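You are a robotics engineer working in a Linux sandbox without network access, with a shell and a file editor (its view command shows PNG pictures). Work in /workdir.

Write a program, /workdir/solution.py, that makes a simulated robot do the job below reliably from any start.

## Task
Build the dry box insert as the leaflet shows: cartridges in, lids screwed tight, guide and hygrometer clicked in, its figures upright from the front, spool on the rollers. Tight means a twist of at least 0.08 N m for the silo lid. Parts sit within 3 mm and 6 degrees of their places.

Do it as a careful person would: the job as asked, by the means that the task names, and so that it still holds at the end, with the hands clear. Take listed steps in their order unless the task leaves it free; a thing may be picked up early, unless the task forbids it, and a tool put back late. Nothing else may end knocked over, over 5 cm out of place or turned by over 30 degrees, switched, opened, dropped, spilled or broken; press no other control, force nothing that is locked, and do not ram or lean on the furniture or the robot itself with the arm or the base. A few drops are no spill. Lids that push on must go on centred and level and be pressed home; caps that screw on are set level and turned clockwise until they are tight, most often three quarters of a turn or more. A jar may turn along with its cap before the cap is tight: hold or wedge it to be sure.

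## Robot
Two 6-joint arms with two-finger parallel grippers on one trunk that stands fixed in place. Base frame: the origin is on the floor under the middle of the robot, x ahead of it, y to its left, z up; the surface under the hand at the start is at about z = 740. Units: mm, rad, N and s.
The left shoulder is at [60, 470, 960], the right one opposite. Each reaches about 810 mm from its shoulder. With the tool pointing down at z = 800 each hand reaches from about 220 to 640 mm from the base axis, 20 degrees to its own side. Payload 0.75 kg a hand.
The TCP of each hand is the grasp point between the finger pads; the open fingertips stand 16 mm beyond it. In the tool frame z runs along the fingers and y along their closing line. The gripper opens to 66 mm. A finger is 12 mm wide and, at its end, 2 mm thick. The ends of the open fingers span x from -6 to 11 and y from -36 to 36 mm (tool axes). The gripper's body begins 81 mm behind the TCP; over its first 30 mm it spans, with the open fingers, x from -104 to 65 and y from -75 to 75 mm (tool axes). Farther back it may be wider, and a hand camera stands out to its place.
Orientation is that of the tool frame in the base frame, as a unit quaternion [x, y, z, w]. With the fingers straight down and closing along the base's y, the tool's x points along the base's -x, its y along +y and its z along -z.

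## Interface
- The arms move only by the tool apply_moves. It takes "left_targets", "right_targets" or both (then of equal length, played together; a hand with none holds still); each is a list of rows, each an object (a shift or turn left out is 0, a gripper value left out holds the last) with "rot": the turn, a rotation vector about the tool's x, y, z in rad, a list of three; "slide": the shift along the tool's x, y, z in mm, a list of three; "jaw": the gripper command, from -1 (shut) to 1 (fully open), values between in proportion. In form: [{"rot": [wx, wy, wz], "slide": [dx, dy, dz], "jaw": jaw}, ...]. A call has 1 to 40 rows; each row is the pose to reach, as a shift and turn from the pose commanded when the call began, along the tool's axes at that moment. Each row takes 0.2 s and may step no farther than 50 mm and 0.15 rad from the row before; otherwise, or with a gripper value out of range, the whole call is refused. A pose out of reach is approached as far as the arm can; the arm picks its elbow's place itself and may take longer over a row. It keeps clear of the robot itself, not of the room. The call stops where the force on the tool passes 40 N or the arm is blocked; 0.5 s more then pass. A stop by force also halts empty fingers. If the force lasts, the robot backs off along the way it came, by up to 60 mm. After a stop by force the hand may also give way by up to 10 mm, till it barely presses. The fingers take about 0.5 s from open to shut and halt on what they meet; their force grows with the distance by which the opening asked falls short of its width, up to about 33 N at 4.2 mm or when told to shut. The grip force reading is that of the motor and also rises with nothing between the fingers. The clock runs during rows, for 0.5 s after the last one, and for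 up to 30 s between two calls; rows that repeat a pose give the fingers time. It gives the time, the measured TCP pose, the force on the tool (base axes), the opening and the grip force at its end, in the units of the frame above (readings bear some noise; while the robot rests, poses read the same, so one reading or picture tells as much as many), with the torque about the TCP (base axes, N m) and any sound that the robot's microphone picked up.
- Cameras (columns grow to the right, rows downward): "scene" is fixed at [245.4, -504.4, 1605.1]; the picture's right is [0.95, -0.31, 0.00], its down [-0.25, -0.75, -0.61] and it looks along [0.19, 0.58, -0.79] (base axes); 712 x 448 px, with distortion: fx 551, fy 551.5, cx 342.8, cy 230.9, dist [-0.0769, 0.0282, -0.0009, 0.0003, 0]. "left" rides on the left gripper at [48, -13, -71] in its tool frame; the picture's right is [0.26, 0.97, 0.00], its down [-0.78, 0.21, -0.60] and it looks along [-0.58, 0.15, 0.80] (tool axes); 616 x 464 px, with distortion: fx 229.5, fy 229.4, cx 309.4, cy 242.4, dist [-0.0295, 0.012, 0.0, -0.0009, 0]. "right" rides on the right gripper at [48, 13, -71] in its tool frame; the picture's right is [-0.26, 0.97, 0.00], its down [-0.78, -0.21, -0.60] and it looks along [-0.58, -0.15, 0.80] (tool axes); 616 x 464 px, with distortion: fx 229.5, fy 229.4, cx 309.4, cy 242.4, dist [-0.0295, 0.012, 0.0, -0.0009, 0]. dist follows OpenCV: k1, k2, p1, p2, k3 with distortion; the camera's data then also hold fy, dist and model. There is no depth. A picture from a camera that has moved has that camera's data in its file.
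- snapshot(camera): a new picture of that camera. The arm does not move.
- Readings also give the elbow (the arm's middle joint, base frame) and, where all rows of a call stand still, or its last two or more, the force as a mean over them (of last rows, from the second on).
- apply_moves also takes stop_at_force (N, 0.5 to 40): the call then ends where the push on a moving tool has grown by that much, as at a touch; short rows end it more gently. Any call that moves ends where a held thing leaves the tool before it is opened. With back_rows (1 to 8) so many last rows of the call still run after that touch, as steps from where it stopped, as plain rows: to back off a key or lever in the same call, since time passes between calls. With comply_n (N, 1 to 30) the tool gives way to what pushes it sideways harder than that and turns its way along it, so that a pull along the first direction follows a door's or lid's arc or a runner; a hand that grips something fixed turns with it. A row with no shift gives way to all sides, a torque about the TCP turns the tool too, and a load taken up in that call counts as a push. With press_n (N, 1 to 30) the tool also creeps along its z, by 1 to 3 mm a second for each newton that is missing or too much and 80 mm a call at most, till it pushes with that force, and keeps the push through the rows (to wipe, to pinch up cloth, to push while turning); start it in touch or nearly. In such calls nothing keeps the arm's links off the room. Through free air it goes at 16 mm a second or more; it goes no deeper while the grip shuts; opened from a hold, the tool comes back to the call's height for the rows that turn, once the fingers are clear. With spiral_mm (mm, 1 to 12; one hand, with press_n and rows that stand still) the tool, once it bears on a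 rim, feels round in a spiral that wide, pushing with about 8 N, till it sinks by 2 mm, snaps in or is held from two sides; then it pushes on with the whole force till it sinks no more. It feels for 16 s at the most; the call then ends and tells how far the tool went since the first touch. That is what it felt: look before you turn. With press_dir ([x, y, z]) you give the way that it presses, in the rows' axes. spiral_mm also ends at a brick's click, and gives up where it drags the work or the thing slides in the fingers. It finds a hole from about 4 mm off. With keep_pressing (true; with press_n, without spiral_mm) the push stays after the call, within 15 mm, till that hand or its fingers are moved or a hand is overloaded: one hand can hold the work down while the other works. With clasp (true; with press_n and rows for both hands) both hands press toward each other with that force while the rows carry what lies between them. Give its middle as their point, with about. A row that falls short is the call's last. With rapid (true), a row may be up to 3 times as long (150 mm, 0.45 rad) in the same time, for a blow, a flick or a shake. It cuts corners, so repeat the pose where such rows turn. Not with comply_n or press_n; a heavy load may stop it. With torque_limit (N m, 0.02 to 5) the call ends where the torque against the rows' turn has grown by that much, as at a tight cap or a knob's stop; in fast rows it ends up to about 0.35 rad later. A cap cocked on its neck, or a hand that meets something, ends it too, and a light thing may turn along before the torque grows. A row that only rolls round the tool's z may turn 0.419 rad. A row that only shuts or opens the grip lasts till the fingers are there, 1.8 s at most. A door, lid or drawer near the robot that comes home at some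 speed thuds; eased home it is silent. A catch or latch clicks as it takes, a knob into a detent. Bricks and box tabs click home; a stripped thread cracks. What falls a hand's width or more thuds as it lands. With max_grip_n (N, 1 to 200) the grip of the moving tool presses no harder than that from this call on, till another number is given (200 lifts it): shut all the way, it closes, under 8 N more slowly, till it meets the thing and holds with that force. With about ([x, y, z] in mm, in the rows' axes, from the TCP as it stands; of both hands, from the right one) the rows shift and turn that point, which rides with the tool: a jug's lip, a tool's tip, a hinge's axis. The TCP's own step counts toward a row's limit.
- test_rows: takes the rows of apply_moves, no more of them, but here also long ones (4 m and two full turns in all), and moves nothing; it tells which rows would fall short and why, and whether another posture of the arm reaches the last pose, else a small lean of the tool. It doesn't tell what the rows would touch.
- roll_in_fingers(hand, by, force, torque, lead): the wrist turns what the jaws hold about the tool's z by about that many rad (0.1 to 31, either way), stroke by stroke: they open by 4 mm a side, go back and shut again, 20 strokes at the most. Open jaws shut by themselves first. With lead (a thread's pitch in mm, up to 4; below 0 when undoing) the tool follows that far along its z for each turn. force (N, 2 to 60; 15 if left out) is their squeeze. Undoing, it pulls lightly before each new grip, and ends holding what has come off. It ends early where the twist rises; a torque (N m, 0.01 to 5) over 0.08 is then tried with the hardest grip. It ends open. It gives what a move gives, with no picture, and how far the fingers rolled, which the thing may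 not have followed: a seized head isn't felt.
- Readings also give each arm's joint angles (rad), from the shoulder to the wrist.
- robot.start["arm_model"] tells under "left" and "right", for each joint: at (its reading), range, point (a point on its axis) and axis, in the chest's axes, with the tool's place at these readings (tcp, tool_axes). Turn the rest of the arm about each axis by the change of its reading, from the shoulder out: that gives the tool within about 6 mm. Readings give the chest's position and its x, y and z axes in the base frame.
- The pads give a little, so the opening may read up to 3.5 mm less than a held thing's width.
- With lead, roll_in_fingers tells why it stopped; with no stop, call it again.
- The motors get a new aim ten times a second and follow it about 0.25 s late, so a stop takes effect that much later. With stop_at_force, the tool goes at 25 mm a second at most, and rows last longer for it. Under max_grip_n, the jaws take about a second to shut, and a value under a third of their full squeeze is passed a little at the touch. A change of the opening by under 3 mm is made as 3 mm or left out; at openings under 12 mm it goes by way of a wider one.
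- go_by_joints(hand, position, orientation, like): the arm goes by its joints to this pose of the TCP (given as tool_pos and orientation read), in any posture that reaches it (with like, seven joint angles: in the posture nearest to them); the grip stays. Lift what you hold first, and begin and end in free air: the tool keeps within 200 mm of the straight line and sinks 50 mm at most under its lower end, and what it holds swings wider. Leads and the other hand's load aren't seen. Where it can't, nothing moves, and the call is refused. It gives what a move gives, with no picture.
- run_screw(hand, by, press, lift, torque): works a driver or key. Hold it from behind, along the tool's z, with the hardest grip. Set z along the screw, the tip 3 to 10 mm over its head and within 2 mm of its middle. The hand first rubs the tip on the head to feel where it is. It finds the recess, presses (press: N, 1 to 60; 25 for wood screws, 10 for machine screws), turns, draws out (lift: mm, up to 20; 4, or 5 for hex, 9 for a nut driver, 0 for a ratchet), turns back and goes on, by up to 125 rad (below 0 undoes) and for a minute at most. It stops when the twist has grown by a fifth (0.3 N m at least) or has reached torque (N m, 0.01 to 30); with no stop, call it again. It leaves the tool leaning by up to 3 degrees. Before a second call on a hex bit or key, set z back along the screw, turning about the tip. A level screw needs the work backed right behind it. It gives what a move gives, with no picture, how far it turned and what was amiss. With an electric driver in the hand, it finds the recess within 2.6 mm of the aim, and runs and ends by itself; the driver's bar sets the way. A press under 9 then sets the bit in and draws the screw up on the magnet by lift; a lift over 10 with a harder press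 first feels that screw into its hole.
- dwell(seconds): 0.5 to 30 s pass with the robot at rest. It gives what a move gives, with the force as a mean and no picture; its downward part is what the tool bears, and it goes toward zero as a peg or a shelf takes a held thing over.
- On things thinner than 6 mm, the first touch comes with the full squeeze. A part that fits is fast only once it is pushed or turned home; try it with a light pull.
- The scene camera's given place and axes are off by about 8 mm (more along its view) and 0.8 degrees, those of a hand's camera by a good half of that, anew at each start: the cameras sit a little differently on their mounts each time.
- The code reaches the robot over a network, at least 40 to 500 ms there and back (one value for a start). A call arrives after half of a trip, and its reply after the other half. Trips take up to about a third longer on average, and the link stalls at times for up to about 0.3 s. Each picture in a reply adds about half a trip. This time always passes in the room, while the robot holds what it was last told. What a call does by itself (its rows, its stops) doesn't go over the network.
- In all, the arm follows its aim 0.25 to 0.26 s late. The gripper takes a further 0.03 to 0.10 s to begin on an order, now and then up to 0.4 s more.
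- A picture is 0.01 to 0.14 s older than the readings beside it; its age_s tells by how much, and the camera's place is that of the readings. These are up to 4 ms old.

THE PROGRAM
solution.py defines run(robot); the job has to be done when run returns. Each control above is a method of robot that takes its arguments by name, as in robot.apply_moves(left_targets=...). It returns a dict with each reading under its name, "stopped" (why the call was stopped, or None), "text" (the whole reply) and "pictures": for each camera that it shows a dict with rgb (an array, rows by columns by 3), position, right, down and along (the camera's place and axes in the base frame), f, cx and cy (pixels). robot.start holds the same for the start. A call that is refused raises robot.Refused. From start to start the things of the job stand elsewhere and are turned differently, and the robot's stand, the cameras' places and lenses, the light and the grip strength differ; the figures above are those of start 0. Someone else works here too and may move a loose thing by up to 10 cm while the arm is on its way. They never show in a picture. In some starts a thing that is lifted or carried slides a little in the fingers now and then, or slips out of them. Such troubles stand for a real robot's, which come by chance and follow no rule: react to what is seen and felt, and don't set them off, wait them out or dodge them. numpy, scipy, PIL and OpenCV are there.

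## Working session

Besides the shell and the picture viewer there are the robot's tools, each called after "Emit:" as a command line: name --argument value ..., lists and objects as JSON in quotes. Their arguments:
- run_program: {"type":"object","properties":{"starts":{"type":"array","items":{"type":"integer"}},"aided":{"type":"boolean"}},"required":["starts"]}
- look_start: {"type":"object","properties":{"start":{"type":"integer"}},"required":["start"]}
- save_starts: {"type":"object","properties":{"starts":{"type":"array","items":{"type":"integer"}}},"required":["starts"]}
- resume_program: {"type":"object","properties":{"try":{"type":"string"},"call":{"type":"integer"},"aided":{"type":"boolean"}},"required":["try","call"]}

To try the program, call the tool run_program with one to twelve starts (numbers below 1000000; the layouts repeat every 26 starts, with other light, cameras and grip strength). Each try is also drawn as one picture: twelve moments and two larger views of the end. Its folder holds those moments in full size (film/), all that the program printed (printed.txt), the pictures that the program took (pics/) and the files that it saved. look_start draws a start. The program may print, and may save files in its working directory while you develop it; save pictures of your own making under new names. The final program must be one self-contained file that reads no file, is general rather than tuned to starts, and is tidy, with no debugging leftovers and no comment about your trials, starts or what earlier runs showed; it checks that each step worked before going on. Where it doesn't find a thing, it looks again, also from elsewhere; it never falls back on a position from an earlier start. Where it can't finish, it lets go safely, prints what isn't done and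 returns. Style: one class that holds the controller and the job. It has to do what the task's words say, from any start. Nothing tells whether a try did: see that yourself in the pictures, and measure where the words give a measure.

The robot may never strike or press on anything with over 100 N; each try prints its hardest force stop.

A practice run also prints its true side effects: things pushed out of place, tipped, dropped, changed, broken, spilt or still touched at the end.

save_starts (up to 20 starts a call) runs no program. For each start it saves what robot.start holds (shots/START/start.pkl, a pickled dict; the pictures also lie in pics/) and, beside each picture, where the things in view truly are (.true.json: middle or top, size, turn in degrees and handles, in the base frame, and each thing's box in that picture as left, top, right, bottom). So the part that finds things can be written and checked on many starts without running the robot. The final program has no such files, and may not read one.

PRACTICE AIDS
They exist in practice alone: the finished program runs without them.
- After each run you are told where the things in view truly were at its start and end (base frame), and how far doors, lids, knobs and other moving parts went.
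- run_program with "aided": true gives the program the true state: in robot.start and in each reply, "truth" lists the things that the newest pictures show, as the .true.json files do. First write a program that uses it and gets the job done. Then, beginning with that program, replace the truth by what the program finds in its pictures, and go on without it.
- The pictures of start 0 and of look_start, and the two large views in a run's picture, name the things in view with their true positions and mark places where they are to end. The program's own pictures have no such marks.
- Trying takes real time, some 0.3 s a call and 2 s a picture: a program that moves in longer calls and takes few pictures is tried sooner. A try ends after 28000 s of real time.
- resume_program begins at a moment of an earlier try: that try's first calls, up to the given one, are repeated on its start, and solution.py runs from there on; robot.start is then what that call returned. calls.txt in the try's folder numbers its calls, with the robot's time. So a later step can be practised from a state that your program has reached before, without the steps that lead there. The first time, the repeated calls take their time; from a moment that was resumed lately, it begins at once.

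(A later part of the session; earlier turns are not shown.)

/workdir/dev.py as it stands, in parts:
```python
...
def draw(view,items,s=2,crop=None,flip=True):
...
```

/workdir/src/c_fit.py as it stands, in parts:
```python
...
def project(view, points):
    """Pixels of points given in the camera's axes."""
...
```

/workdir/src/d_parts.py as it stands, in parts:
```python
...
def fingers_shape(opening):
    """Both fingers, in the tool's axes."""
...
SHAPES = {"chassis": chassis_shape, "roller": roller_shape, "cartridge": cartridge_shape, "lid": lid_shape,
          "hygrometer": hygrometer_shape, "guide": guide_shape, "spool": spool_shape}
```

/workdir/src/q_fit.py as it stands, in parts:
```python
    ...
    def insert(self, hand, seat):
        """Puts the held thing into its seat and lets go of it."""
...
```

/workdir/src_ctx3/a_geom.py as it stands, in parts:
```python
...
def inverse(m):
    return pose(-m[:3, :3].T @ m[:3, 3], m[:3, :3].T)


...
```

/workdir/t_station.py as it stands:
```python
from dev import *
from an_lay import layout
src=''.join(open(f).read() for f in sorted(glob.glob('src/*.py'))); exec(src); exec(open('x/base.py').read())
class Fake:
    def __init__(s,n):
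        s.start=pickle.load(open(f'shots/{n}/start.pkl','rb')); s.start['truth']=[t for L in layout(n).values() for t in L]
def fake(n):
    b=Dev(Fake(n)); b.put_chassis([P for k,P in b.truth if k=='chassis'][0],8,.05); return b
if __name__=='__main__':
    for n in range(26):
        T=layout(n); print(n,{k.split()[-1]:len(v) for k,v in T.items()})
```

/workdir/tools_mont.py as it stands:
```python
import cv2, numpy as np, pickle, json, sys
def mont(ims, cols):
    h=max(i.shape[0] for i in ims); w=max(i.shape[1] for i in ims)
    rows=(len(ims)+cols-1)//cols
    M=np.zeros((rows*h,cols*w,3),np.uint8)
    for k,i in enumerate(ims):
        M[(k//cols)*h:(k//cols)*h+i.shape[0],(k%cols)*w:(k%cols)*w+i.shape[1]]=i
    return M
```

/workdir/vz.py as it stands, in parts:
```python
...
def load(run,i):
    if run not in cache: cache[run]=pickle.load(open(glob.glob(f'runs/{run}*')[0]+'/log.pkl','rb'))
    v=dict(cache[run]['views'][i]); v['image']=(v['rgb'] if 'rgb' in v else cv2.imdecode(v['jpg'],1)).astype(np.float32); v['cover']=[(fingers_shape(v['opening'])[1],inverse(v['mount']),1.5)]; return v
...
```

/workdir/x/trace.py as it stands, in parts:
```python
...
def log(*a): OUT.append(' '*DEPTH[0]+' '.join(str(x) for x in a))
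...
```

```bash
cd /workdir && cat src/p_pick.py src/q_fit.py src/r_job.py
```

```text
    # ------------------------------------------------------------ taking and setting down

    def choose_landing(self, hand, thing, held, goals):
        """The cost and the pose of the easiest tool pose that brings a held thing to one of these goals."""
        options, points = [(np.inf, None)], hand_points(KINDS[thing.kind].width + 10)
        for tool in [tool for goal in goals for tool in landings(thing.kind, held, goal)]:
            cost = self.effort(hand, tool) + 0.03 * (self.chassis() - tool)[:3, 3] @ tool[:3, 0]
            if cost < min(one[0] for one in options):
                room = self.room(carry(tool, points), [thing])
                options.append((cost + 0.3 * max(6 - room, 0) ** 2 if room > -2 else np.inf, tool))
        return min(options, key=lambda one: one[0])

    def choose_grasp(self, hand, thing, goal=None):
        """The cost and the pose of the easiest grasp on a thing; with a goal, of one in which it can be taken there."""
        best, points = (np.inf, None), hand_points(KINDS[thing.kind].wide)
        options = [(cost + self.effort(hand, tool), tool) for tool, cost in grasps(thing.kind, thing.place)
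                   if goal is None or thing.kind != "lid" or tool[2, 2] < -0.999]
        for cost, tool in sorted(options, key=lambda one: one[0]):
            if cost - 5 >= best[0]:
                break
            room = self.room(np.vstack([carry(tool @ pose((0, 0, -back)), points) for back in (0, 15, 40)]), [thing])
            cost += 0.15 * max(12 - room, 0) ** 2 if room > 0 else np.inf
            if goal is not None and cost - 5 < best[0]:
                cost += self.choose_landing(hand, thing, inverse(tool) @ thing.place, [goal])[0]
            if cost < best[0]:
                best = cost, tool
        return best

    def over(self, hand, kind, held, goal):
        """The tool pose nearest to the present one at which a part, held like this, is at its goal."""
        return align(kind, self.tool(hand) @ held, goal) @ inverse(held)

    def pick(self, hand, thing, grasp):
        """Looks again on the way to a grasp, grips and lifts. Tells whether the thing came along."""
        arm, spec, held = self.use(hand), KINDS[thing.kind], inverse(grasp) @ thing.place
        self.travel(hand, grasp @ pose((0, 0, -85)))
        self.grip(hand, spec.wide)
        for back in (40, 0):
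            if not self.see(self.look(hand), thing):
                return self.lose(hand, thing)
            planned, grasp = grasp, self.over(hand, thing.kind, held, thing.place)
            if np.linalg.norm(gap(planned, grasp) * (1, 1, 1, 60, 60, 60)) > 20:
                return False
            self.move(hand, grasp @ pose((0, 0, -back)), speed=0.6)
        self.see(self.look(hand), thing, 2.0, 0.03)
        if abs(self.grip(hand, 0) - spec.width) > 5:
            self.grip(hand, spec.wide)
            self.move(hand, self.tool(hand) @ pose((0, 0, -85)))
            return False
        arm.load, arm.held, arm.weight, thing.state = thing, inverse(self.tool(hand)) @ thing.place, spec.weight, "held"
        arm.held[1, 3] = held[1, 3]
        self.move(hand, pose(30 * EZ) @ self.tool(hand), speed=0.6)
        return True

    def lose(self, hand, thing):
        """A thing isn't where it was believed to be: looks for it, first round there."""
        self.forget(thing)
        self.search(hand, {thing.kind: self.wanted(thing.kind)}, [thing.place[:3, 3]])
        return False

    def take(self, kind, seat):
        """Gets a part of this kind into its hand, held so that it can go to its seat.
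        One that can't be gripped so where it stands is first brought nearer."""
        hand = KINDS[kind].hand
        for _ in range(8):
            self.search(hand, {kind: 1})
            for taker, goal in ((hand, self.chassis() @ seat), (hand, None), (HANDS[hand == "left"], None)):
                options = [(*self.choose_grasp(taker, one, goal), one) for one in self.having("loose", kind)]
                _, grasp, thing = min(options, key=lambda one: one[0], default=(np.inf, None, None))
                if grasp is not None:
                    break
            else:
                self.things = [one for one in self.things if one.kind != kind or one.state != "loose"]
                raise RuntimeError(f"no {kind} is to be had")
            if self.pick(taker, thing, grasp):
                if goal is not None:
                    return
                self.set_down(taker)
        raise RuntimeError(f"the {kind} doesn't come into the fingers")

    def let_go(self, hand):
        arm = self.arms[hand]
        thing = arm.load
        thing.place, thing.state = self.tool(hand) @ arm.held, "loose"
        arm.load, arm.weight = None, 0.0
        self.grip(hand, KINDS[thing.kind].width + 14)
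        away = -self.tool(hand)[:3, 2] if thing.kind == "spool" else EZ
        self.move(hand, pose(70 * away) @ self.tool(hand), speed=0.7)
        return thing

    def free_spots(self, hand, thing):
        """Spots on the table, the best first, which this hand reaches and where a thing can be taken from straight above."""
        spots = np.mgrid[260:640:15.0, -600:600:15.0, TABLE:TABLE + 1].reshape(3, -1).T
        gaps = np.min([np.hypot(*(spots[:, :2] - (x, y)).T) - radius for x, y, radius in self.discs(thing)]
                      + [plate_gaps(*carry(inverse(self.chassis()), spots)[:, :2].T)], 0) - KINDS[thing.kind].radius
        cost = np.linalg.norm(spots - thing.place[:3, 3], axis=1) + 10 * np.maximum(55 - gaps, 0)
        for one, reach in ((KINDS[thing.kind].hand, 565), (hand, 690)):
            cost += 30 * np.maximum(np.hypot(*(spots - self.arms[one].points[1])[:, :2].T) - reach, 0)
        return spots[np.argsort(cost)[:60]]

    def set_down(self, hand):
        arm = self.arms[hand]
        kind = arm.load.kind
        yaws = np.radians(np.arange(0, 360, 15)) if KINDS[kind].turns > 1 else (0,)
        for spot in self.free_spots(hand, arm.load):
            tool = self.choose_landing(hand, arm.load, arm.held, [flat(*spot, yaw) @ KINDS[kind].stance for yaw in yaws])[1]
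            if tool is not None:
                goal = flat(*spot, 0) @ pose((0, 0, KINDS[kind].stance[2, 3]), (tool @ arm.held)[:3, :3])
                self.travel(hand, pose(25 * EZ) @ tool)
                self.see_load(self.look(hand))
                self.move(hand, self.over(hand, kind, arm.held, pose(-EZ) @ goal), speed=0.5, push=5.0)
                thing = self.let_go(hand)
                thing.place = pose(-KINDS[kind].perch * EZ) @ standing(kind, thing.place)
                return
        raise RuntimeError(f"there is no room to set the {kind} down")

    # ------------------------------------------------------------ putting the parts in

    def height(self, hand, seat):
        """How high the held thing is over its seat."""
        return (self.tool(hand) @ self.arms[hand].held - self.chassis() @ seat)[2, 3]

    def lower(self, hand, seat, height, **options):
        """Takes the held thing to a height over its seat. Tells whether it got there."""
        arm = self.arms[hand]
        goal = pose(height * EZ) @ self.chassis() @ seat
        self.move(hand, self.over(hand, arm.load.kind, arm.held, goal), speed=0.5, free=False, **options)
        return self.height(hand, seat) < height + 4.5

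    def landing(self, hand, seat):
        arm = self.arms[hand]
        tool = self.choose_landing(hand, arm.load, arm.held, [self.chassis() @ seat])[1]
        if tool is None:
            raise RuntimeError(f"the {arm.load.kind} can't reach its seat as it is held")
        return tool

    def hover(self, hand, seat):
        """Brings the held thing just over the mouth of its seat, by sight."""
        arm = self.arms[hand]
        mouth = KINDS[arm.load.kind].mouth
        for _ in range(4):
            self.travel(hand, pose((mouth + 35) * EZ) @ self.landing(hand, seat))
            for height in (mouth + 8, None):
                if not self.check_chassis(hand):
                    break
                goal = self.over(hand, arm.load.kind, arm.held, self.chassis() @ seat)
                if np.linalg.norm(gap(goal, self.tool(hand))[3:]) > 0.15 or np.linalg.norm((goal - self.tool(hand))[:2, 3]) > 20:
                    break
                if height is None:
                    return
                self.move(hand, pose(height * EZ) @ goal, speed=0.5)
        raise RuntimeError(f"the {arm.load.kind} can't be brought over its seat")

    def insert(self, hand, seat):
        """Puts the held thing into its seat and lets go of it."""
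        kind = self.arms[hand].load.kind
        spec = KINDS[kind]
        for _ in range(3):
            self.hover(hand, seat)
            if self.lower(hand, seat, spec.mouth - 7) and self.lower(hand, seat, spec.unfast, push=3.0):
                if kind == "guide":
                    self.click(hand)
                return self.let_go(hand)
            self.lower(hand, seat, spec.mouth + 20)
            self.put_chassis(self.chassis(), 5, 0.04)
        raise RuntimeError(f"the {kind} doesn't go into its seat")

    def lay_spool(self, hand, seat):
        """Lowers the spool onto the rollers while the other hand's camera watches from the side."""
        arm, watcher = self.arms[hand], HANDS[hand == "left"]
        spool = arm.load
        self.travel(hand, pose(30 * EZ) @ self.landing(hand, seat))
        self.see_load(self.look(hand))
        self.watch_spool(watcher)
        for height in (12, 4, -1):
            view = self.look(watcher)
            spool.place, spool.state = self.tool(hand) @ arm.held, "loose"
            seen = self.find_chassis(view) and self.see(view, spool, play=(4, 0.03))
            spool.state = "held"
            if not seen:
                raise RuntimeError("the spool and the chassis don't show together")
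            arm.held = inverse(self.tool(hand)) @ spool.place
            self.lower(hand, seat, height, push=4.0 * (height < 0))
        return self.let_go(hand)

    def watch_spool(self, hand):
        middle = carry(self.chassis(), (0, 0, 60))
        turn = wrap(2 * (self.state[32] + 2.5 - heading(middle - self.arms[hand].points[1]))) / 2
        tool = self.viewpoint(hand, middle, 290, np.degrees(turn))
        if tool is not None:
            self.travel(hand, tool)

    def sits(self, hand, thing, seat, height):
        """Looks whether a thing is in its seat, and at most this high over it. If it isn't, it is known as loose."""
        self.put_chassis(self.chassis(), 6, 0.06)
        for turn in (None, 0, 50, -50):
            view = self.look(hand) if turn is None else self.look_at(hand, carry(self.chassis(), seat[:3, 3]), 260, turn, 30)
            thing.state, thing.seat = "seated", seat
            self.place_seated()
            if not self.find_chassis(view):
                self.seek_chassis(hand)
                continue
            goal = pose(height / 2 * EZ) @ self.chassis() @ seat
            thing.state, thing.place = "loose", goal
            if self.see(view, thing, 3, 0.1, (3, 0.04)):
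                off = gap(align(thing.kind, thing.place, goal), thing.place)
                if (np.linalg.norm((thing.place - goal)[:2, 3]) < 4 and (thing.place - goal)[2, 3] < height / 2 + 4
                        and np.linalg.norm(off[3:]) < 0.09):
                    thing.state = "seated"
                    self.place_seated()
                    return True
        thing.state = "loose"
        return False

    # ------------------------------------------------------------ making them fast

    def click(self, hand):
        """Presses harder and harder until something snaps in."""
        for force in (14, 18, 22, 26, 30):
            if not self.snapped:
                self.send(hand, [self.arms[hand].aim] * 6, press_n=force)

    def tamp(self, hand, thing):
        """Pushes a seated thing home with the tips of the shut fingers."""
        top = carry(thing.place, (0, 0, self.forms[thing.kind]["edges"][:, 2].max() + 3))
        options = grasps_from_above(top, np.radians(np.arange(0, 360, 15)), (0, 10, 20), pad=np.array([3.5, 0, 16]))
        tool = min(options, key=lambda one: one[1] + self.effort(hand, one[0]) + np.abs(gap(self.tool(hand), one[0])[5]))[0]
        self.travel(hand, pose(40 * EZ) @ tool)
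        self.grip(hand, 0)
        self.move(hand, tool, speed=0.5)
        self.click(hand)
        self.move(hand, pose(70 * EZ) @ self.tool(hand))
        self.grip(hand, 66)
        if not self.snapped:
            raise RuntimeError(f"the {thing.kind} hasn't clicked in")

    def twist(self, hand):
        """The torque with which what the hand grips resists being turned clockwise."""
        arm = self.arms[hand]
        return -np.dot(self.reply[hand + "_wrist_torque"], forward(arm, arm.joints)[0][:3, 2])

    def wound_back(self, hand, point):
        """The tool pose that grips a lid at this point with a whole stroke of the wrist ahead."""
        yaw = heading(point - self.arms[hand].points[1])
        roll = self.joints(hand, pose(point, pointing(yaw)))[5]
        return pose(point, pointing(yaw + roll + STROKE / 2)) @ pose(-LID_PAD)

    def tighten(self, hand):
        """Turns on in small steps, pressing the chassis to the table. Tells whether the lid is tight."""
        start, hardest = self.tool(hand), 0.0
        for angle in np.arange(0, 0.25, 0.02):
            self.follow(hand, [start @ flat(0, 0, 0, angle)], push=14.0, free=False)
            hardest = max(hardest, self.twist(hand))
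            if hardest > 3 * TIGHT:
                break
        return hardest > 2 * TIGHT

    def screw(self, hand, lid):
        """Turns a lid that lies on its silo clockwise, stroke by stroke, until it is tight."""
        arm, spec, turned, tight = self.arms[hand], KINDS["lid"], 0.0, False
        self.travel(hand, self.wound_back(hand, carry(lid.place, (0, 0, 70))))
        self.grip(hand, spec.wide)
        if not self.check_chassis(hand):
            raise RuntimeError("the chassis has shifted")
        point = carry(lid.place, (0, 0, GRIP_HEIGHTS["lid"] + spec.unfast))
        for _ in range(7):
            start = self.wound_back(hand, point - EZ * min(LEAD * turned, spec.unfast))
            self.move(hand, start, speed=0.8, free=False)
            if abs(self.grip(hand, 0) - spec.width) > 5:
                break
            first, resisted = arm.joints[5], True
            while resisted and not tight and arm.joints[5] < STROKE / 2 - 0.3:
                before = arm.joints[5]
                angles = np.arange(before - first + 0.06, STROKE, 0.06)
                resisted = self.follow(hand, [start @ flat(0, 0, LEAD * angle, angle) for angle in angles],
                                       push=6.0, free=False, torque_limit=0.1)
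                tight = bool(resisted) and self.tighten(hand)
                resisted = resisted and arm.joints[5] > before + 0.1
            turned += arm.joints[5] - first
            self.grip(hand, spec.width + 14)
            if tight:
                break
        self.move(hand, pose(70 * EZ) @ self.tool(hand), speed=0.7)
        if not tight:
            raise RuntimeError("the lid doesn't get tight")

    # ------------------------------------------------------------ the job

    def get_ready(self):
        """Learns the errors of both arms and their cameras from the chassis, and finds the parts."""
        for hand, side in zip(HANDS, (1, -1)):
            self.use(hand)
            self.park(hand)
            self.grip(hand, 66)
            for turn in (0, 30, -30):
                if self.find_mount(hand):
                    break
                self.look_at(hand, (400, 480 * side), 330, turn, 0)
            self.seek_chassis(hand)
            for view in ((310, 0, 0), (300, -45, 20), (300, 45, 20), (320, 0, 40)):
                self.find_chassis(self.look_at(hand, self.state[30:32], *view))
            self.search(hand, {kind: self.wanted(kind) for kind, spec in KINDS.items() if spec.hand == hand},
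                        [(x, y * side) for x, y in LOOKOUTS[:2]])
        self.holders = [(*one.place[:2, 3], 48) for one in self.having("loose") if KINDS[one.kind].perch]
        self.stand_chassis()
        self.ready = True

    def recover(self):
        """Frees the hands after a setback."""
        for hand, arm in self.arms.items():
            thing = arm.load
            if thing and arm.opening < KINDS[thing.kind].width - 8:
                thing.place, arm.load, arm.weight = self.tool(hand) @ arm.held, None, 0.0
                self.forget(thing)
            if not arm.load:
                self.grip(hand, max(arm.opening + 14, 40))
            self.move(hand, pose(max(900 - self.tool(hand)[2, 3], 0) * EZ) @ self.tool(hand), speed=0.6)
            if arm.load:
                self.set_down(hand)
            elif thing:
                self.lose(hand, thing)

    def build(self, kind, seat, again):
        """One step of the leaflet. A step that is begun again goes on from what the seat already holds."""
        spec = KINDS[kind]
        hand, watcher = spec.hand, "right" if kind == "spool" else spec.hand
        thing = SimpleNamespace(kind=kind, place=self.chassis() @ seat, state="loose")
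        if again:
            self.things = [one for one in self.things
                           if one.kind != kind or np.linalg.norm((one.place - thing.place)[:2, 3]) > 20] + [thing]
            self.seek_chassis(watcher)
        if not (again and self.sits(watcher, thing, seat, spec.unfast)):
            self.forget(thing)
            if again:
                self.search(hand, {kind: self.wanted(kind)}, [thing.place[:3, 3]])
            if self.spare(kind, seat, self.chassis()) < 0:
                self.stand_chassis()
            self.take(kind, seat)
            self.snapped = False
            thing = self.lay_spool(hand, seat) if kind == "spool" else self.insert(hand, seat)
            if not self.sits(watcher, thing, seat, spec.unfast):
                raise RuntimeError(f"the {kind} isn't in its seat")
        if kind == "lid" or kind in ("hygrometer", "guide") and not self.snapped:
            if self.spare(kind, seat, self.chassis()) < -5:
                self.stand_chassis()
            self.use(hand)
            (self.screw if kind == "lid" else self.tamp)(hand, thing)
            if not self.sits(hand, thing, seat, 0):
                raise RuntimeError(f"the {kind} isn't home")

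    def work(self):
        setbacks = 0
        while self.steps and setbacks < 5:
            try:
                if setbacks:
                    self.recover()
                if not self.ready:
                    self.get_ready()
                self.build(*self.steps[0], again=setbacks > 0)
                self.steps, setbacks = self.steps[1:], 0
            except (RuntimeError, self.robot.Refused) as trouble:
                print(f"Setback: {trouble}.")
                setbacks += 1
        try:
            if setbacks:
                self.recover()
            for hand in HANDS:
                self.park(hand)
        except (RuntimeError, self.robot.Refused) as trouble:
            print(f"The hands are not clear: {trouble}.")
        print("Not done: " + ", ".join(kind for kind, _ in self.steps) + "." if self.steps else "The insert is built.")


def run(robot):
    Builder(robot).work()
```

```bash
cd /workdir && cat x/trace.py build.py; cat runs/018_start27/trace.txt | cut -c1-160 | head -190
```

```text
# dev harness: traces the real Builder; truth is only written to the trace, never used for control
import pickle, time, traceback
np.set_printoptions(precision=1,suppress=True,linewidth=220)
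DEG=np.array([1,1,1,57.3,57.3,57.3]); R=np.radians; OUT=[]; FITS=[]; VIEWS=[]; MOVES=[]; DEPTH=[0]; TRUTH={}
NAMES={'insert chassis':'chassis','spool roller':'roller','desiccant cartridge':'cartridge','sample spool':'spool','silo lid':'lid','hygrometer':'hygrometer','filament guide':'guide'}
def true_things(truth):
    out=[]
    for t in truth:
        k=NAMES.get(t['name']); c=np.array(t['centre']); Y=rot(EZ*R(t['yaw']))
        if k=='chassis': P=pose(np.r_[c[:2],740]+Y@[18.5,27,0],Y)
        elif k=='roller': P=pose(c,Y@rot(EY*np.pi/2))
        elif k=='spool': P=pose(c,Y@rot(EX*np.pi/2))
        elif k: P=pose((*c[:2],t['foot_top_z'][0]),Y)
        else: continue
        out.append((k,P,t))
    return out
def log(*a): OUT.append(' '*DEPTH[0]+' '.join(str(x) for x in a))
def short(x):
    if isinstance(x,np.ndarray): return str(np.round(x[:3,3])) if x.shape==(4,4) else str(x) if x.size<7 else '..'
    if isinstance(x,SimpleNamespace): return '%s@%s'%(x.kind,short(x.place)) if hasattr(x,'kind') else 'arm'
    if isinstance(x,dict): return 'v%d'%x['no'] if 'no' in x else str(x)
    if isinstance(x,(list,tuple)): return '('+' '.join(short(y) for y in x[:4])+')'
    if isinstance(x,float): return '%.2f'%x
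    return str(x)
_fit=fit_shape
def fit_shape(*a,**k):
    f=_fit(*a,**k); FITS.append(f); return f
class Tap:
    def __init__(s,robot): s.r=robot; s.start=robot.start; s.Refused=robot.Refused; s.calls=0
    def __getattr__(s,name):
        def call(**k):
            rep=getattr(s.r,name)(**k); s.calls+=1
            if name=='snapshot': TRUTH['now']=true_things(rep.get('truth',[]))
            else:
                said=' | '.join(l for l in rep['text'].splitlines() if not l.startswith(('left_','right_','chest','clock','left joints','right joints')))
                if said.strip(): log('SAID',said[:170])
            return rep
        return call
def rel(kind):
    tr=TRUTH.get('now',[]); C=[P for k,P,t in tr if k=='chassis']; out=''
    for k,P,t in tr:
        if k==kind and C and np.linalg.norm((P-C[0])[:2,3])<175: Q=inverse(C[0])@P; out+=' TRUE%s y%.0f t%d'%(Q[:3,3],np.degrees(heading(Q[:3,0 if k not in('roller','spool') else 2])),t['tilt'])
    return out
class Dev(Builder):
    def look(s,hand):
        v=super().look(hand); v['no']=len(VIEWS); a=s.arms[hand]
        VIEWS.append(dict(jpg=cv2.imencode('.jpg',np.clip(v['image']+.5,0,255).astype(np.uint8),[1,97,cv2.IMWRITE_JPEG_SAMPLING_FACTOR,cv2.IMWRITE_JPEG_SAMPLING_FACTOR_444])[1],cam=s.camera(v),mount=a.mount,opening=a.opening,chassis=s.chassis(),things=[(t.kind,t.place,t.state) for t in s.things],held=a.load and (a.load.kind,a.held),truth=[t for k,P,t in TRUTH['now']],**{k:v[k] for k in v if k not in('image','cover')})); return v
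    def follow(s,hand,tools,*a,**o):
        st=super().follow(hand,tools,*a,**o); e=(s.tool(hand)-tools[-1])[:3,3]; A=s.arms[hand]
        MOVES.append(dict(hand=hand,call=s.robot.calls,err=e,joints=A.joints,aim=A.aim,kw=o,force=s.reply[hand+'_ft_force'],tool=s.tool(hand)))
        if np.linalg.norm(e)>7: log('FAR',hand,e,'at',short(tools[-1]))
        return st
def trace(name,extra=None,head=False):
    f=getattr(Dev,name)
    def g(s,*a,**k):
        n=len(FITS); args=' '.join(short(x) for x in a); before=s.chassis()
        if head: log('%s %s  #%d t%.0f'%(name.upper(),args,s.robot.calls,s.reply['clock'])); DEPTH[0]+=1
        try: r=f(s,*a,**k)
        finally: DEPTH[0]-=head
        if not head or extra or r is not None:
            best=max(FITS[n:],key=lambda f:f['count'],default=None)
            log(name,'' if head else args,'->',short(r),'%.2f/%d'%(best['share'],best['count']) if best and not head else '',extra(s,a,r,before) if extra else '')
        return r
    setattr(Dev,name,g)
F_=lambda s,h:'F%s'%np.round(s.reply.get(h+'_mean force',s.reply[h+'_ft_force']))
def seen(s,a,r,b):
    t=a[1]; T=[(np.linalg.norm((P-t.place)[:3,3]),u) for k,P,u in TRUTH['now'] if k==t.kind]; d,u=min(T,key=lambda o:o[0],default=(0,None))
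    return (short(inverse(s.chassis())@t.place) if np.linalg.norm((t.place-s.chassis())[:2,3])<160 else '')+('' if r or not u else ' TRUTH %s tilt %d'%(u['centre'],u['tilt']))
trace('see_chassis',lambda s,a,r,b:(gap(b,s.chassis())*DEG)[[0,1,5]]); trace('see',seen); trace('find_mount')
trace('see_load',lambda s,a,r,b:'%s tilt %.1f'%(s.arms[a[0]['hand']].held[:3,3],np.degrees(np.arcsin(s.arms[a[0]['hand']].held[0,2]))))
trace('survey',lambda s,a,r,b:' '.join(short(t) for t in s.having('loose')))
trace('lower',lambda s,a,r,b:'%s %s'%((s.tool(a[0])@s.arms[a[0]].held-s.chassis()@a[1])[:3,3],F_(s,a[0])))
trace('twist'); trace('click',lambda s,a,r,b:'%s %s'%(s.snapped,F_(s,a[0])))
trace('tighten',lambda s,a,r,b:'roll %.2f %s'%(s.arms[a[0]].joints[5],F_(s,a[0])),True)
trace('pick',lambda s,a,r,b:'open %.1f pitch %.0f'%(s.arms[a[0]].opening,np.degrees(np.arccos(np.clip(-a[2][2,2],-1,1)))),True)
trace('sits',lambda s,a,r,b:rel(a[1].kind),True); trace('drag',lambda s,a,r,b:s.state[30:]*[1,1,57.3],True)
for n in('build','get_ready','recover','set_down','screw','tamp','hover','lose','seek_chassis','stand_chassis','lay_spool'): trace(n,None,True)
_print=print
def print(*a): log('PRINT',*a); _print(*a)
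def finish(b):
    if 'truth' in b.robot.start:
        seenk={}
        for c in('scene','left','right'):
            b.robot.snapshot(camera=c)
            for k,P,t in TRUTH['now']: seenk[k,tuple(t['centre'])]=(k,P,t)
        TRUTH['now']=list(seenk.values())
        for k in KINDS: log('END',k,rel(k))
    open('trace.txt','w').write('\n'.join(OUT)+'\n'); pickle.dump(dict(views=VIEWS,moves=MOVES,state=b.state,arms=b.arms),open('log.pkl','wb'))
def run(robot):
    b=Dev(Tap(robot))
    try: b.work()
    except Exception: log(traceback.format_exc()); _print(traceback.format_exc()[-600:])
    finally: finish(b)
import sys,glob
s=''.join(open(f).read() for f in sorted(glob.glob('/workdir/src/*.py')))
for f in sys.argv[1:]: s+='\n\n'+open(f).read()
open('/workdir/solution.py','w').write(s); compile(s,'solution.py','exec'); print(len(s.splitlines()),'lines')
GET_READY   #0 t0
 find_mount left -> True 1.00/160 
 SEEK_CHASSIS left  #6 t9
  see_chassis v1 -> False 0.06/39 [0. 0. 0.]
  see_chassis v2 -> False 0.07/42 [0. 0. 0.]
  see_chassis v3 -> False 0.00/0 [0. 0. 0.]
  see_chassis v3 [ -29. -180.  370.] -> False 0.16/132 [0. 0. 0.]
  see_chassis v3 [ -29. -180.  370.] -> True 0.71/578 [-5.8 -3.3  0.3]
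 see_chassis v4 -> True 0.74/584 [5.9 3.1 1.8]
 see_chassis v5 -> True 0.73/572 [-0.4  0.6  0.3]
 see_chassis v6 -> True 0.63/437 [0.3 0.  0. ]
 see_chassis v7 -> True 0.73/574 [0.2 0.2 0.2]
 survey v8 -> None 0.82/128 guide@[492. 281. 744.] roller@[516. 234. 761.] roller@[542. 183. 759.]
 survey v9 -> None 0.89/267 guide@[491. 283. 744.] roller@[516. 234. 760.] roller@[540. 184. 760.] spool@[675. 334. 815.]
 find_mount right -> True 0.98/157 
 SEEK_CHASSIS right  #28 t52
  see_chassis v11 -> True 0.73/515 [0.8 0.8 0. ]
 see_chassis v12 -> True 0.71/439 [-0.6 -0.1 -0.1]
 see_chassis v13 -> True 0.68/439 [-0.3 -0.2 -0. ]
 see_chassis v14 -> True 0.78/603 [-0.2  0.2 -0.1]
 see_chassis v15 -> True 0.75/487 [-0.2  0.1 -0.1]
 survey v16 -> None 0.98/95 guide@[491. 283. 744.] roller@[516. 234. 760.] roller@[540. 184. 760.] spool@[675. 334. 815.] lid@[ 560. -201.  740.] cartridge@[ 52
 survey v17 -> None 1.00/142 guide@[491. 283. 744.] roller@[516. 234. 760.] roller@[540. 184. 760.] spool@[675. 334. 815.] lid@[ 560. -200.  740.] cartridge@[ 5
 STAND_CHASSIS   #42 t76
  DRAG right [-96.   1.  44.] 37 ..  #42 t76
   see_chassis v18 -> True 0.83/458 [-0.1 -0.4  0.1]
   see_chassis v19 -> True 0.80/364 [ 0.  -0.1  0. ]
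   see_chassis v20 -> True 0.78/428 [-0.5 -0.2  0.2]
  drag  -> None  [382.1 -20.7 -37.9]
BUILD roller [40.  0. 22.]  #53 t92
 PICK left roller@[540. 184. 760.] [542. 186. 768.]  #53 t92
  see v21 roller@[540. 184. 760.] -> True 0.82/126 
  see v22 roller@[539. 185. 760.] -> True 0.80/144 
  see v23 roller@[539. 185. 760.] 2.00 0.03 -> True 0.69/122 
 pick  -> True  open 20.8 pitch 0
 HOVER left [40.  0. 22.]  #63 t108
  see_load v24 -> True 0.64/85 [3.2 0.4 7.7] tilt 89.8
  see_chassis v24 -> True 0.56/100 [-0.1  0.2  0.1]
  see_load v25 -> True 0.67/88 [3.2 0.4 7.7] tilt 89.9
  see_chassis v25 -> True 0.56/89 [ 0.1 -0.  -0. ]
 lower left [40.  0. 22.] 9 -> True  [-0.4 -0.4  9.3] F[-4.  8.  2.]
 lower left [40.  0. 22.] 0 -> True  [ 0.6 -0.6 -0.3] F[-1. -0.  4.]
 SITS left roller@[414. -46. 762.] [40.  0. 22.] 0  #71 t124
  see_chassis v26 -> True 0.62/151 [0.1 0.2 0.1]
  see v26 roller@[414. -45. 762.] 3 0.10 (3 0.04) -> True 0.90/109 [41. -0. 21.]
 sits  -> True   TRUE[40.2 -0.3 22. ] y-90 t13
BUILD roller [-40.   0.  22.]  #72 t124
 PICK left roller@[516. 234. 760.] [520. 233. 767.]  #72 t124
  see v27 roller@[516. 234. 760.] -> True 0.83/125 
  see v28 roller@[515. 236. 760.] -> True 0.79/119 
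  see v29 roller@[514. 236. 760.] 2.00 0.03 -> True 0.66/117 
 pick  -> True  open 20.8 pitch 20
 HOVER left [-40.   0.  22.]  #81 t138
  see_load v30 -> True 0.66/89 [2.  0.4 8.2] tilt 89.2
  see_chassis v30 -> True 0.61/255 [-0.3 -0.1  0. ]
  see_load v31 -> True 0.70/94 [2.  0.5 8.3] tilt 89.2
  see_chassis v31 -> True 0.52/172 [-0.  0.  0.]
 lower left [-40.   0.  22.] 9 -> True  [-1.   0.8  8.3] F[-1.  0.  2.]
 lower left [-40.   0.  22.] 0 -> True  [-0.   0.4 -0.4] F[-4.  6.  6.]
 SITS left roller@[350.   5. 762.] [-40.   0.  22.] 0  #89 t154
  see_chassis v32 -> True 0.63/365 [-0.1 -0.3 -0.1]
  see v32 roller@[350.   4. 762.] 3 0.10 (3 0.04) -> True 0.88/136 [-40.   0.  21.]
 sits  -> True   TRUE[-40.4   0.4  22. ] y-90 t23 TRUE[40.2 -0.3 22. ] y-90 t13
BUILD cartridge [-99.   0.   5.]  #90 t154
 PICK right cartridge@[ 498. -206.  740.] [ 501. -204.  798.]  #90 t154
  see v33 cartridge@[ 498. -206.  740.] -> True 0.79/67 
  see v34 cartridge@[ 497. -207.  741.] -> True 0.88/77 
  see v35 cartridge@[ 497. -208.  742.] 2.00 0.03 -> True 0.91/81 
 pick  -> True  open 28.3 pitch 0
 HOVER right [-99.   0.   5.]  #100 t175
  see_load v36 -> True 0.76/55 [ 4.3  0.4 56.2] tilt 0.1
  see_chassis v36 -> True 0.75/267 [ 0.2 -0.  -0. ]
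  see_load v37 -> True 0.72/52 [ 4.2  0.4 56.6] tilt 0.1
  see_chassis v37 -> True 0.71/246 [ 0. -0. -0.]
 lower right [-99.   0.   5.] 33 -> True  [-0.4 -0.5 34.2] F[-1.  1.  3.]
 lower right [-99.   0.   5.] 0 -> True  [-0.4 -1.2  1.2] F[-1. -3. 12.]
 SITS right cartridge@[303.  39. 746.] [-99.   0.   5.] 0  #108 t188
  see_chassis v38 -> True 0.73/325 [-0.2  0.2  0.1]
  see v38 cartridge@[304.  40. 745.] 3 0.10 (3 0.04) -> True 0.88/45 [-99.  -0.   6.]
 sits  -> True   TRUE[-99.   0.   5.] y-100 t0
BUILD cartridge [99.  0.  5.]  #109 t188
 PICK right cartridge@[ 522. -305.  740.] [ 525. -304.  798.]  #109 t188
  see v39 cartridge@[ 522. -305.  740.] -> True 0.76/65 
  see v40 cartridge@[ 521. -307.  741.] -> True 0.88/78 
  see v41 cartridge@[ 521. -307.  742.] 2.00 0.03 -> True 0.92/84 
 pick  -> True  open 28.6 pitch 0
 HOVER right [99.  0.  5.]  #118 t200
  see_load v42 -> True 0.88/64 [ 2.8  0.3 56.4] tilt -0.1
  see_chassis v42 -> True 0.74/170 [0.1 0.2 0. ]
  see_load v43 -> True 0.86/62 [ 2.8  0.3 56.3] tilt -0.0
  see_chassis v43 -> True 0.50/84 [-0. -0. -0.]
 lower right [99.  0.  5.] 33 -> True  [ 0.3 -1.3 31.1] F[3. 3. 1.]
 lower right [99.  0.  5.] 0 -> True  [ 0.5 -1.1  1.5] F[ 3.  3. 12.]
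 SITS right cartridge@[461. -82. 746.] [99.  0.  5.] 0  #126 t215
  see_chassis v44 -> True 0.58/146 [-0.2  0.1  0.2]
  see v44 cartridge@[460. -80. 745.] 3 0.10 (3 0.04) -> True 0.90/45 [99. -0.  5.]
 sits  -> True   TRUE[-99.   0.   5.] y-100 t0 TRUE[98.8  0.1  5. ] y19 t0
BUILD lid [-99.   0.  36.]  #127 t215
 PICK right lid@[ 597. -336.  740.] [ 598. -336.  766.]  #127 t215
  see v45 lid@[ 597. -336.  740.] -> True 0.82/93 
  see v46 lid@[ 597. -337.  742.] -> False 0.03/3  TRUTH [555.0, -309.0, 754.0] tilt 0
  LOSE right lid@[ 597. -337.  742.]  #132 t224
   survey v47 -> None 0.94/120 guide@[491. 283. 744.] spool@[675. 334. 815.] lid@[ 560. -200.  740.] hygrometer@[ 715. -231.  740.] lid@[ 552. -310.  740.]
  lose  -> False  
 pick  -> False  open 66.0 pitch 0
 PICK right lid@[ 552. -310.  740.] [ 552. -310.  766.]  #134 t227
  see v48 lid@[ 552. -310.  740.] -> True 0.83/95 
  see v49 lid@[ 551. -311.  742.] -> True 0.77/88 
  see v50 lid@[ 551. -311.  742.] 2.00 0.03 -> True 0.79/92 
 pick  -> True  open 44.5 pitch 0
 HOVER right [-99.   0.  36.]  #143 t238
  see_load v51 -> True 0.82/76 [ 0.4 -0.2 25.1] tilt 0.7
  see_chassis v51 -> True 0.73/192 [ 0.5 -0.1  0. ]
  see_load v52 -> True 0.84/80 [ 0.3 -0.2 25.2] tilt 0.5
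  see_chassis v52 -> True 0.82/210 [0. 0. 0.]
 lower right [-99.   0.  36.] 15 -> True  [ 1.6 -1.5 14.5] F[ -5. -10.   1.]
 lower right [-99.   0.  36.] 4.50 -> False  [ 1.5 -0.7  9.3] F[ 0. -1. 12.]
 lower right [-99.   0.  36.] 42 -> True  [-1.  -0.2 41.9] F[ 0.  1. -4.]
 HOVER right [-99.   0.  36.]  #150 t249
  see_load v53 -> True 0.79/75 [ 0.3 -0.2 25.2] tilt 0.4
  see_chassis v53 -> True 0.69/211 [-0.3  0.1  0. ]
  see_load v54 -> True 0.86/82 [ 0.3 -0.2 25.3] tilt 0.5
  see_chassis v54 -> True 0.82/217 [ 0.2 -0.  -0.1]
 lower right [-99.   0.  36.] 15 -> True  [-0.2 -0.1 14.5] F[1. 2. 2.]
 lower right [-99.   0.  36.] 4.50 -> True  [-1.  -0.3  5. ] F[-1. -2. 11.]
 SITS right lid@[303.  40. 781.] [-99.   0.  36.] 4.50  #158 t258
  see_chassis v55 -> True 0.74/334 [-0.7 -0.5  0.3]
  see v55 lid@[303.  40. 778.] 3 0.10 (3 0.04) -> True 0.85/98 [-99.   0.  41.]
 sits  -> True   TRUE[-99.   0.  40.] y66 t0
 SCREW right lid@[303.  40. 776.]  #159 t258
  see_chassis v56 -> True 0.79/217 [ 0.2 -0.1 -0. ]
  SAID stopped in row 30 (right hand): the torque grew by the amount asked; the commanded pose is now the measured one
  TIGHTEN right  #174 t331
   twist right -> -0.16  
   twist right -> -0.04  
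   twist right -> 0.15  
   twist right -> 0.18  
   twist right -> 0.24  
   twist right -> 0.17  
   twist right -> 0.16  
   twist right -> 0.13  
   twist right -> 0.29  
  tighten  -> True  roll 1.65 F[-3. -7. 11.]
  FAR right [ 1.1  3.  11.6] at [302.  37. 872.]
 SITS right lid@[303.  39. 776.] [-99.   0.  36.] 0  #185 t343
  see_chassis v57 -> True 0.72/347 [ 0.9 -2.1  0.8]
  see v57 lid@[301.  36. 776.] 3 0.10 (3 0.04) -> True 0.84/97 [-99.   0.  36.]
 sits  -> True   TRUE[-98.7   0.   36. ] y-114 t0
BUILD lid [99.  0. 36.]  #186 t343
 PICK right lid@[ 560. -200.  740.] [ 561. -200.  766.]  #186 t343
  see v58 lid@[ 560. -200.  740.] -> True 0.80/90 
  see v59 lid@[ 559. -201.  742.] -> True 0.77/88 
  see v60 lid@[ 559. -201.  743.] 2.00 0.03 -> True 0.78/91 
 pick  -> True  open 45.0 pitch 0
 HOVER right [99.  0. 36.]  #196 t356
  see_load v61 -> True 0.78/76 [ 1.1 -0.1 24.6] tilt 1.4
  see_chassis v61 -> True 0.61/96 [-0.2  0.8  0.1]
  see_load v62 -> True 0.75/73 [ 1.2 -0.1 24.4] tilt 1.3
  see_chassis v62 -> True 0.66/76 [-0.2 -0.1 -0. ]
 lower right [99.  0. 36.] 15 -> True  [-1.  -0.5 15.6] F[1. 2. 3.]
 lower right [99.  0. 36.] 4.50 -> True  [-0.8 -1.   6.1] F[-4. -5.  8.]
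 SITS right lid@[460. -82. 782.] [99.  0. 36.] 4.50  #204 t369
  see_chassis v63 -> True 0.68/130 [-0.7  0.4 -0.2]
  see v63 lid@[460. -80. 778.] 3 0.10 (3 0.04) -> True 0.89/102 [99. -0. 41.]
 sits  -> True   TRUE[99.5 -0.6 40. ] y-132 t0 TRUE[-98.7   0.   36. ] y-114 t0
 SCREW right lid@[460. -80. 776.]  #205 t369
  see_chassis v64 -> True 0.66/241 [-0.  -0.4 -0.1]
  SAID stopped in row 37 (right hand): the torque grew by the amount asked; the commanded pose is now the measured one
  TIGHTEN right  #211 t389
   twist right -> -0.03  
   twist right -> 0.02  
   twist right -> -0.01  
   twist right -> 0.00  
   twist right -> 0.01  
   twist right -> -0.02  
   twist right -> 0.08  
   twist right -> 0.03  
   twist right -> 0.01  
   twist right -> 0.04  
   twist right -> 0.02  
   twist right -> -0.01  
   twist right -> 0.07  
  tighten  -> False  roll -0.24 F[11. 11.  1.]
  FAR right [ 1.5  3.1 11.5] at [459. -81. 804.]
  SAID stopped in row 33 (right hand): the torque grew by the amount asked; the commanded pose is now the measured one
  FAR right [ 0.8  3.4 11.5] at [459. -81. 802.]
  TIGHTEN right  #232 t450
   twist right -> -0.07  
   twist right -> 0.16  
   twist right -> 0.27  
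```

```bash
cd /workdir && cat vv.py vz.py t_data.py dev.py | head -150
```

```text
# usage: vv.py run cols scale idx...   (overlay with +idx)
from dev import *
from types import SimpleNamespace
D=pickle.load(open(glob.glob(f'runs/{sys.argv[1]}*')[0]+'/log.pkl','rb')); V=D['views']; F={k:m() for k,m in SHAPES.items()}; ims=[]; sc=float(sys.argv[3])
print(len(V),''.join(v['hand'][0] for v in V))
for a in sys.argv[4:]:
    over=a.startswith('+'); i=int(a.lstrip('+')); v=dict(V[i]); v['image']=(v['rgb'] if 'rgb' in v else cv2.imdecode(v['jpg'],1)).astype(np.float32); items=[]
    v['cover']=[(fingers_shape(v['opening'])[1],inverse(v['mount']),1.5)] if v['hand']!='scene' else []
    if over:
        items=[(F[k],inverse(v['cam'])@P) for k,P,st in v['things'] if st!='held']
        if v['held']: items.append((F[v['held'][0]],inverse(v['mount'])@v['held'][1]))
    im=draw(v,items,2,flip=v['hand']!='scene'); im=cv2.resize(im,(int(616*sc),int(464*sc)),interpolation=cv2.INTER_AREA); cv2.putText(im,str(i),(5,20),0,.6,(0,255,255),2); ims.append(im)
cv2.imwrite('v/a.png',mont(ims,int(sys.argv[2])))
# usage: vz.py kind radius scale cols run:idx ...  zoomed refit of nearest thing of kind
from dev import *
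F={k:m() for k,m in SHAPES.items()}; kind=sys.argv[1]; rad=int(sys.argv[2]); sc=int(sys.argv[3]); ims=[]; cache={}
def load(run,i):
    if run not in cache: cache[run]=pickle.load(open(glob.glob(f'runs/{run}*')[0]+'/log.pkl','rb'))
    v=dict(cache[run]['views'][i]); v['image']=(v['rgb'] if 'rgb' in v else cv2.imdecode(v['jpg'],1)).astype(np.float32); v['cover']=[(fingers_shape(v['opening'])[1],inverse(v['mount']),1.5)]; return v
for a in sys.argv[5:]:
    run,i=a.split(':'); raw=i.endswith('r'); v=load(run,int(i.rstrip('r')))
    if v['held'] and v['held'][0]==kind: C=inverse(v['mount'])@v['held'][1]
    else: C=min((inverse(v['cam'])@P for k,P,st in v['things'] if k==kind),key=lambda C:np.linalg.norm((v['mount']@C)[:2,3]))
    cover=[(F[k],inverse(v['cam'])@P,.5) for k,P,st in v['things'] if k=='chassis']
    f=fit_shape(v,F[kind],slide_shape(v,F[kind],C,16,cover)[0],[4,4,2,.03,.03,.05],cover,prior=C); print(a,'%.2f/%d'%(f['share'],f['count']),gap(C,f['place'])*DEG)
    mid=F[kind]['edges'][:,:3].mean(0); px=project(v,carry(f['place'],mid))
    ims.append(draw(v,[] if raw else [(F[kind],f['place'],cover)],sc,(*px,rad)))
cv2.imwrite('v/a.png',mont(ims,int(sys.argv[4])))
from t_station import *
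def load_run(path):
    """Builder with the final state of a logged run, its views, and the true things"""
    n=int(path.split('start')[-1]); b=fake(n%26); D=pickle.load(open(path+'/log.pkl','rb')); b.arms=D['arms']; b.state=D['state']
    V=[]
    for v in D['views']:
        v=dict(v); v['image']=(v['rgb'] if 'rgb' in v else cv2.imdecode(v['jpg'],1)).astype(np.float32); v['cover']=[(fingers_shape(v['opening'])[1],inverse(v['mount']),1.5)]; V.append(v)
    return b,V
import pickle, json, sys, os, time, glob
import numpy as np, cv2
from tools_mont import mont
np.set_printoptions(precision=2,suppress=True,linewidth=200)
for _f in ('a_geom','b_shape','c_fit','d_parts','e_arm','f_plan','g_kinds','h_paint'): exec(open(f'/workdir/src/{_f}.py').read())
def draw(view,items,s=2,crop=None,flip=True):
    im=cv2.resize(np.clip(view['image'][...,::-1],0,255).astype(np.uint8),None,fx=s,fy=s,interpolation=cv2.INTER_CUBIC)
    for it in items:
        form,place=it[:2]; cover=it[2] if len(it)>2 else ()
        _,P,A,H,W=shown_edges(view,form,place,cover)
        if len(P)==0: continue
        px,n=edge_normals(view,place,P,A,H); off,hh=seek_edges(view,px,n,W,2)
        for p,o,h in zip(px,off,hh):
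            cv2.circle(im,(int((p[0]+.5)*s),int((p[1]+.5)*s)),1,(0,255,0) if abs(o)<1 and h>2 else (0,0,255),-1)
    if crop is not None:
        x,y,r=[int(v) for v in crop]; im=cv2.copyMakeBorder(im,r*s,r*s,r*s,r*s,0)[max(0,y*s):max(0,y*s)+2*r*s,max(0,x*s):max(0,x*s)+2*r*s]
    return cv2.rotate(im,cv2.ROTATE_180) if flip else im
def refine_dims(make,D,obs,keys,iters=4,reaches=(4,3,2,2),prior=3.0,verbose=True):
    """obs: list of dict(view,place,doubt,cover). joint refinement of dims and poses"""
    D=dict(D); D0=dict(D)
    for it in range(iters):
        cache={}
        H=np.eye(len(keys))/prior**2; g=np.array([D0[k]-D[k] for k in keys])/prior**2; sh=[]
        reach=reaches[min(it,len(reaches)-1)]
        for o in obs:
            a=o.get('arg',())
            if a not in cache: cache[a]=(make(D,*a),[make({**D,k:D[k]+0.05},*a) for k in keys])
            form,forms=cache[a]
            v=o['view']; f=fit_shape(v,form,o['place'],o['doubt'],o.get('cover',()),(reach+1,reach,2),prior=o.get('prior')); o['place']=C=f['place']; sh.append(f['share'])
            idx,P,A,Hh,W=shown_edges(v,form,C,o.get('cover',()))
            if len(idx)<8: continue
            px,n=edge_normals(v,C,P,A,Hh); off,hh=seek_edges(v,px,n,W,reach)
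            w=np.clip((hh-1)/5,0,1)/(1+(off/(0.5*reach))**2)**2
            eye=inverse(C)[:3,3]
            Jd=np.array([((project(v,carry(C,edges_from(fm,eye)[idx,:3]))-px)*n).sum(1)/0.05 for fm in forms]).T
            Jp=pixel_rates(v,C,P,n); App=Jp.T@(Jp*w[:,None])+np.diag(1/np.asarray(o['doubt'],float)**2); Adp=Jd.T@(Jp*w[:,None])
            gp=Jp.T@(w*off)+(gap(C,o['prior'])/np.asarray(o['doubt'],float)**2 if 'prior' in o else 0)
            o['back']=(np.linalg.solve(App,gp),np.linalg.solve(App,Adp.T))
            H+=Jd.T@(Jd*w[:,None])-Adp@np.linalg.solve(App,Adp.T); g+=Jd.T@(w*off)-Adp@np.linalg.solve(App,gp)
        d=np.linalg.solve(H,g)
        for k,x in zip(keys,d): D[k]+=x
        for o in obs:
            if 'back' in o: b=o.pop('back'); o['place']=o['place']@nudge(b[0]-b[1]@d)
        if verbose: print(it,'share %.2f'%np.mean(sh),'maxstep %.2f'%np.abs(d).max())
    sd=np.sqrt(np.diag(np.linalg.inv(H)))
    print(' '.join(f'{k}={D[k]:.2f}({s:.2f})' for k,s in zip(keys,sd)))
    return D

def toolT(r,h): return pose(r[h+'_tool_pos'],Rotation.from_quat(r[h+'_orientation']).as_matrix())
DEG=np.array([1,1,1,57.3,57.3,57.3])
def mount_of(pic,r,h):
    v=make_view(pic); C=inverse(v['given'])@toolT(r,h); form=fingers_shape(r[h+'_opening'])[0]
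    C1,sc=slide_shape(v,form,C,36); f=fit_shape(v,form,C1,[4,4,4,.008,.008,.008],reaches=(24,20,16,12,8,6,4,3,2,2),prior=C)
    return inverse(f['place']),f['share']
def hand_view(l,mount):
    v=make_view(l['pic']); h=l['cam']; v['cover']=[(fingers_shape(l['read'][h+'_opening'])[1],inverse(mount),1.5)]
    v['tool']=toolT(l['read'],h); v['cam']=v['tool']@mount; return v
def true_pose(t,z=None):
    return flat(*t['centre'][:2],740 if z is None else z,np.radians(t['yaw']))
```

```bash
cd /workdir && cat > vc.py <<'E'
# usage: vc.py kind radius scale cols run:idx[r] ...  crop round the thing's origin, overlay of believed poses (no refit)
from dev import *
F={k:m() for k,m in SHAPES.items()}; kind=sys.argv[1]; rad=int(sys.argv[2]); sc=int(sys.argv[3]); ims=[]; cache={}
for a in sys.argv[5:]:
    run,i=a.split(':'); raw=i.endswith('r')
    if run not in cache: cache[run]=pickle.load(open(glob.glob(f'runs/{run}*')[0]+'/log.pkl','rb'))
    v=dict(cache[run]['views'][int(i.rstrip('r'))]); v['image']=cv2.imdecode(v['jpg'],1).astype(np.float32); v['cover']=[(fingers_shape(v['opening'])[1],inverse(v['mount']),1.5)]
    items=[(k,inverse(v['cam'])@P) for k,P,st in v['things'] if st!='held']
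    if v['held']: items.insert(0,(v['held'][0],inverse(v['mount'])@v['held'][1]))
    C=items[0][1] if items[0][0]==kind else min((C for k,C in items if k==kind),key=lambda C:np.linalg.norm((v['mount']@C)[:2,3]))
    px=project(v,C[:3,3]); im=draw(v,[] if raw else [(F[k],P) for k,P in items],sc,(*px,rad)); cv2.putText(im,a,(5,20),0,.6,(0,255,255),2); ims.append(im)
cv2.imwrite('v/a.png',mont(ims,int(sys.argv[4])))
E
python3 vc.py guide 45 6 2 018:83r 018:83 018:96r 018:96
```

```text
(no output)
```

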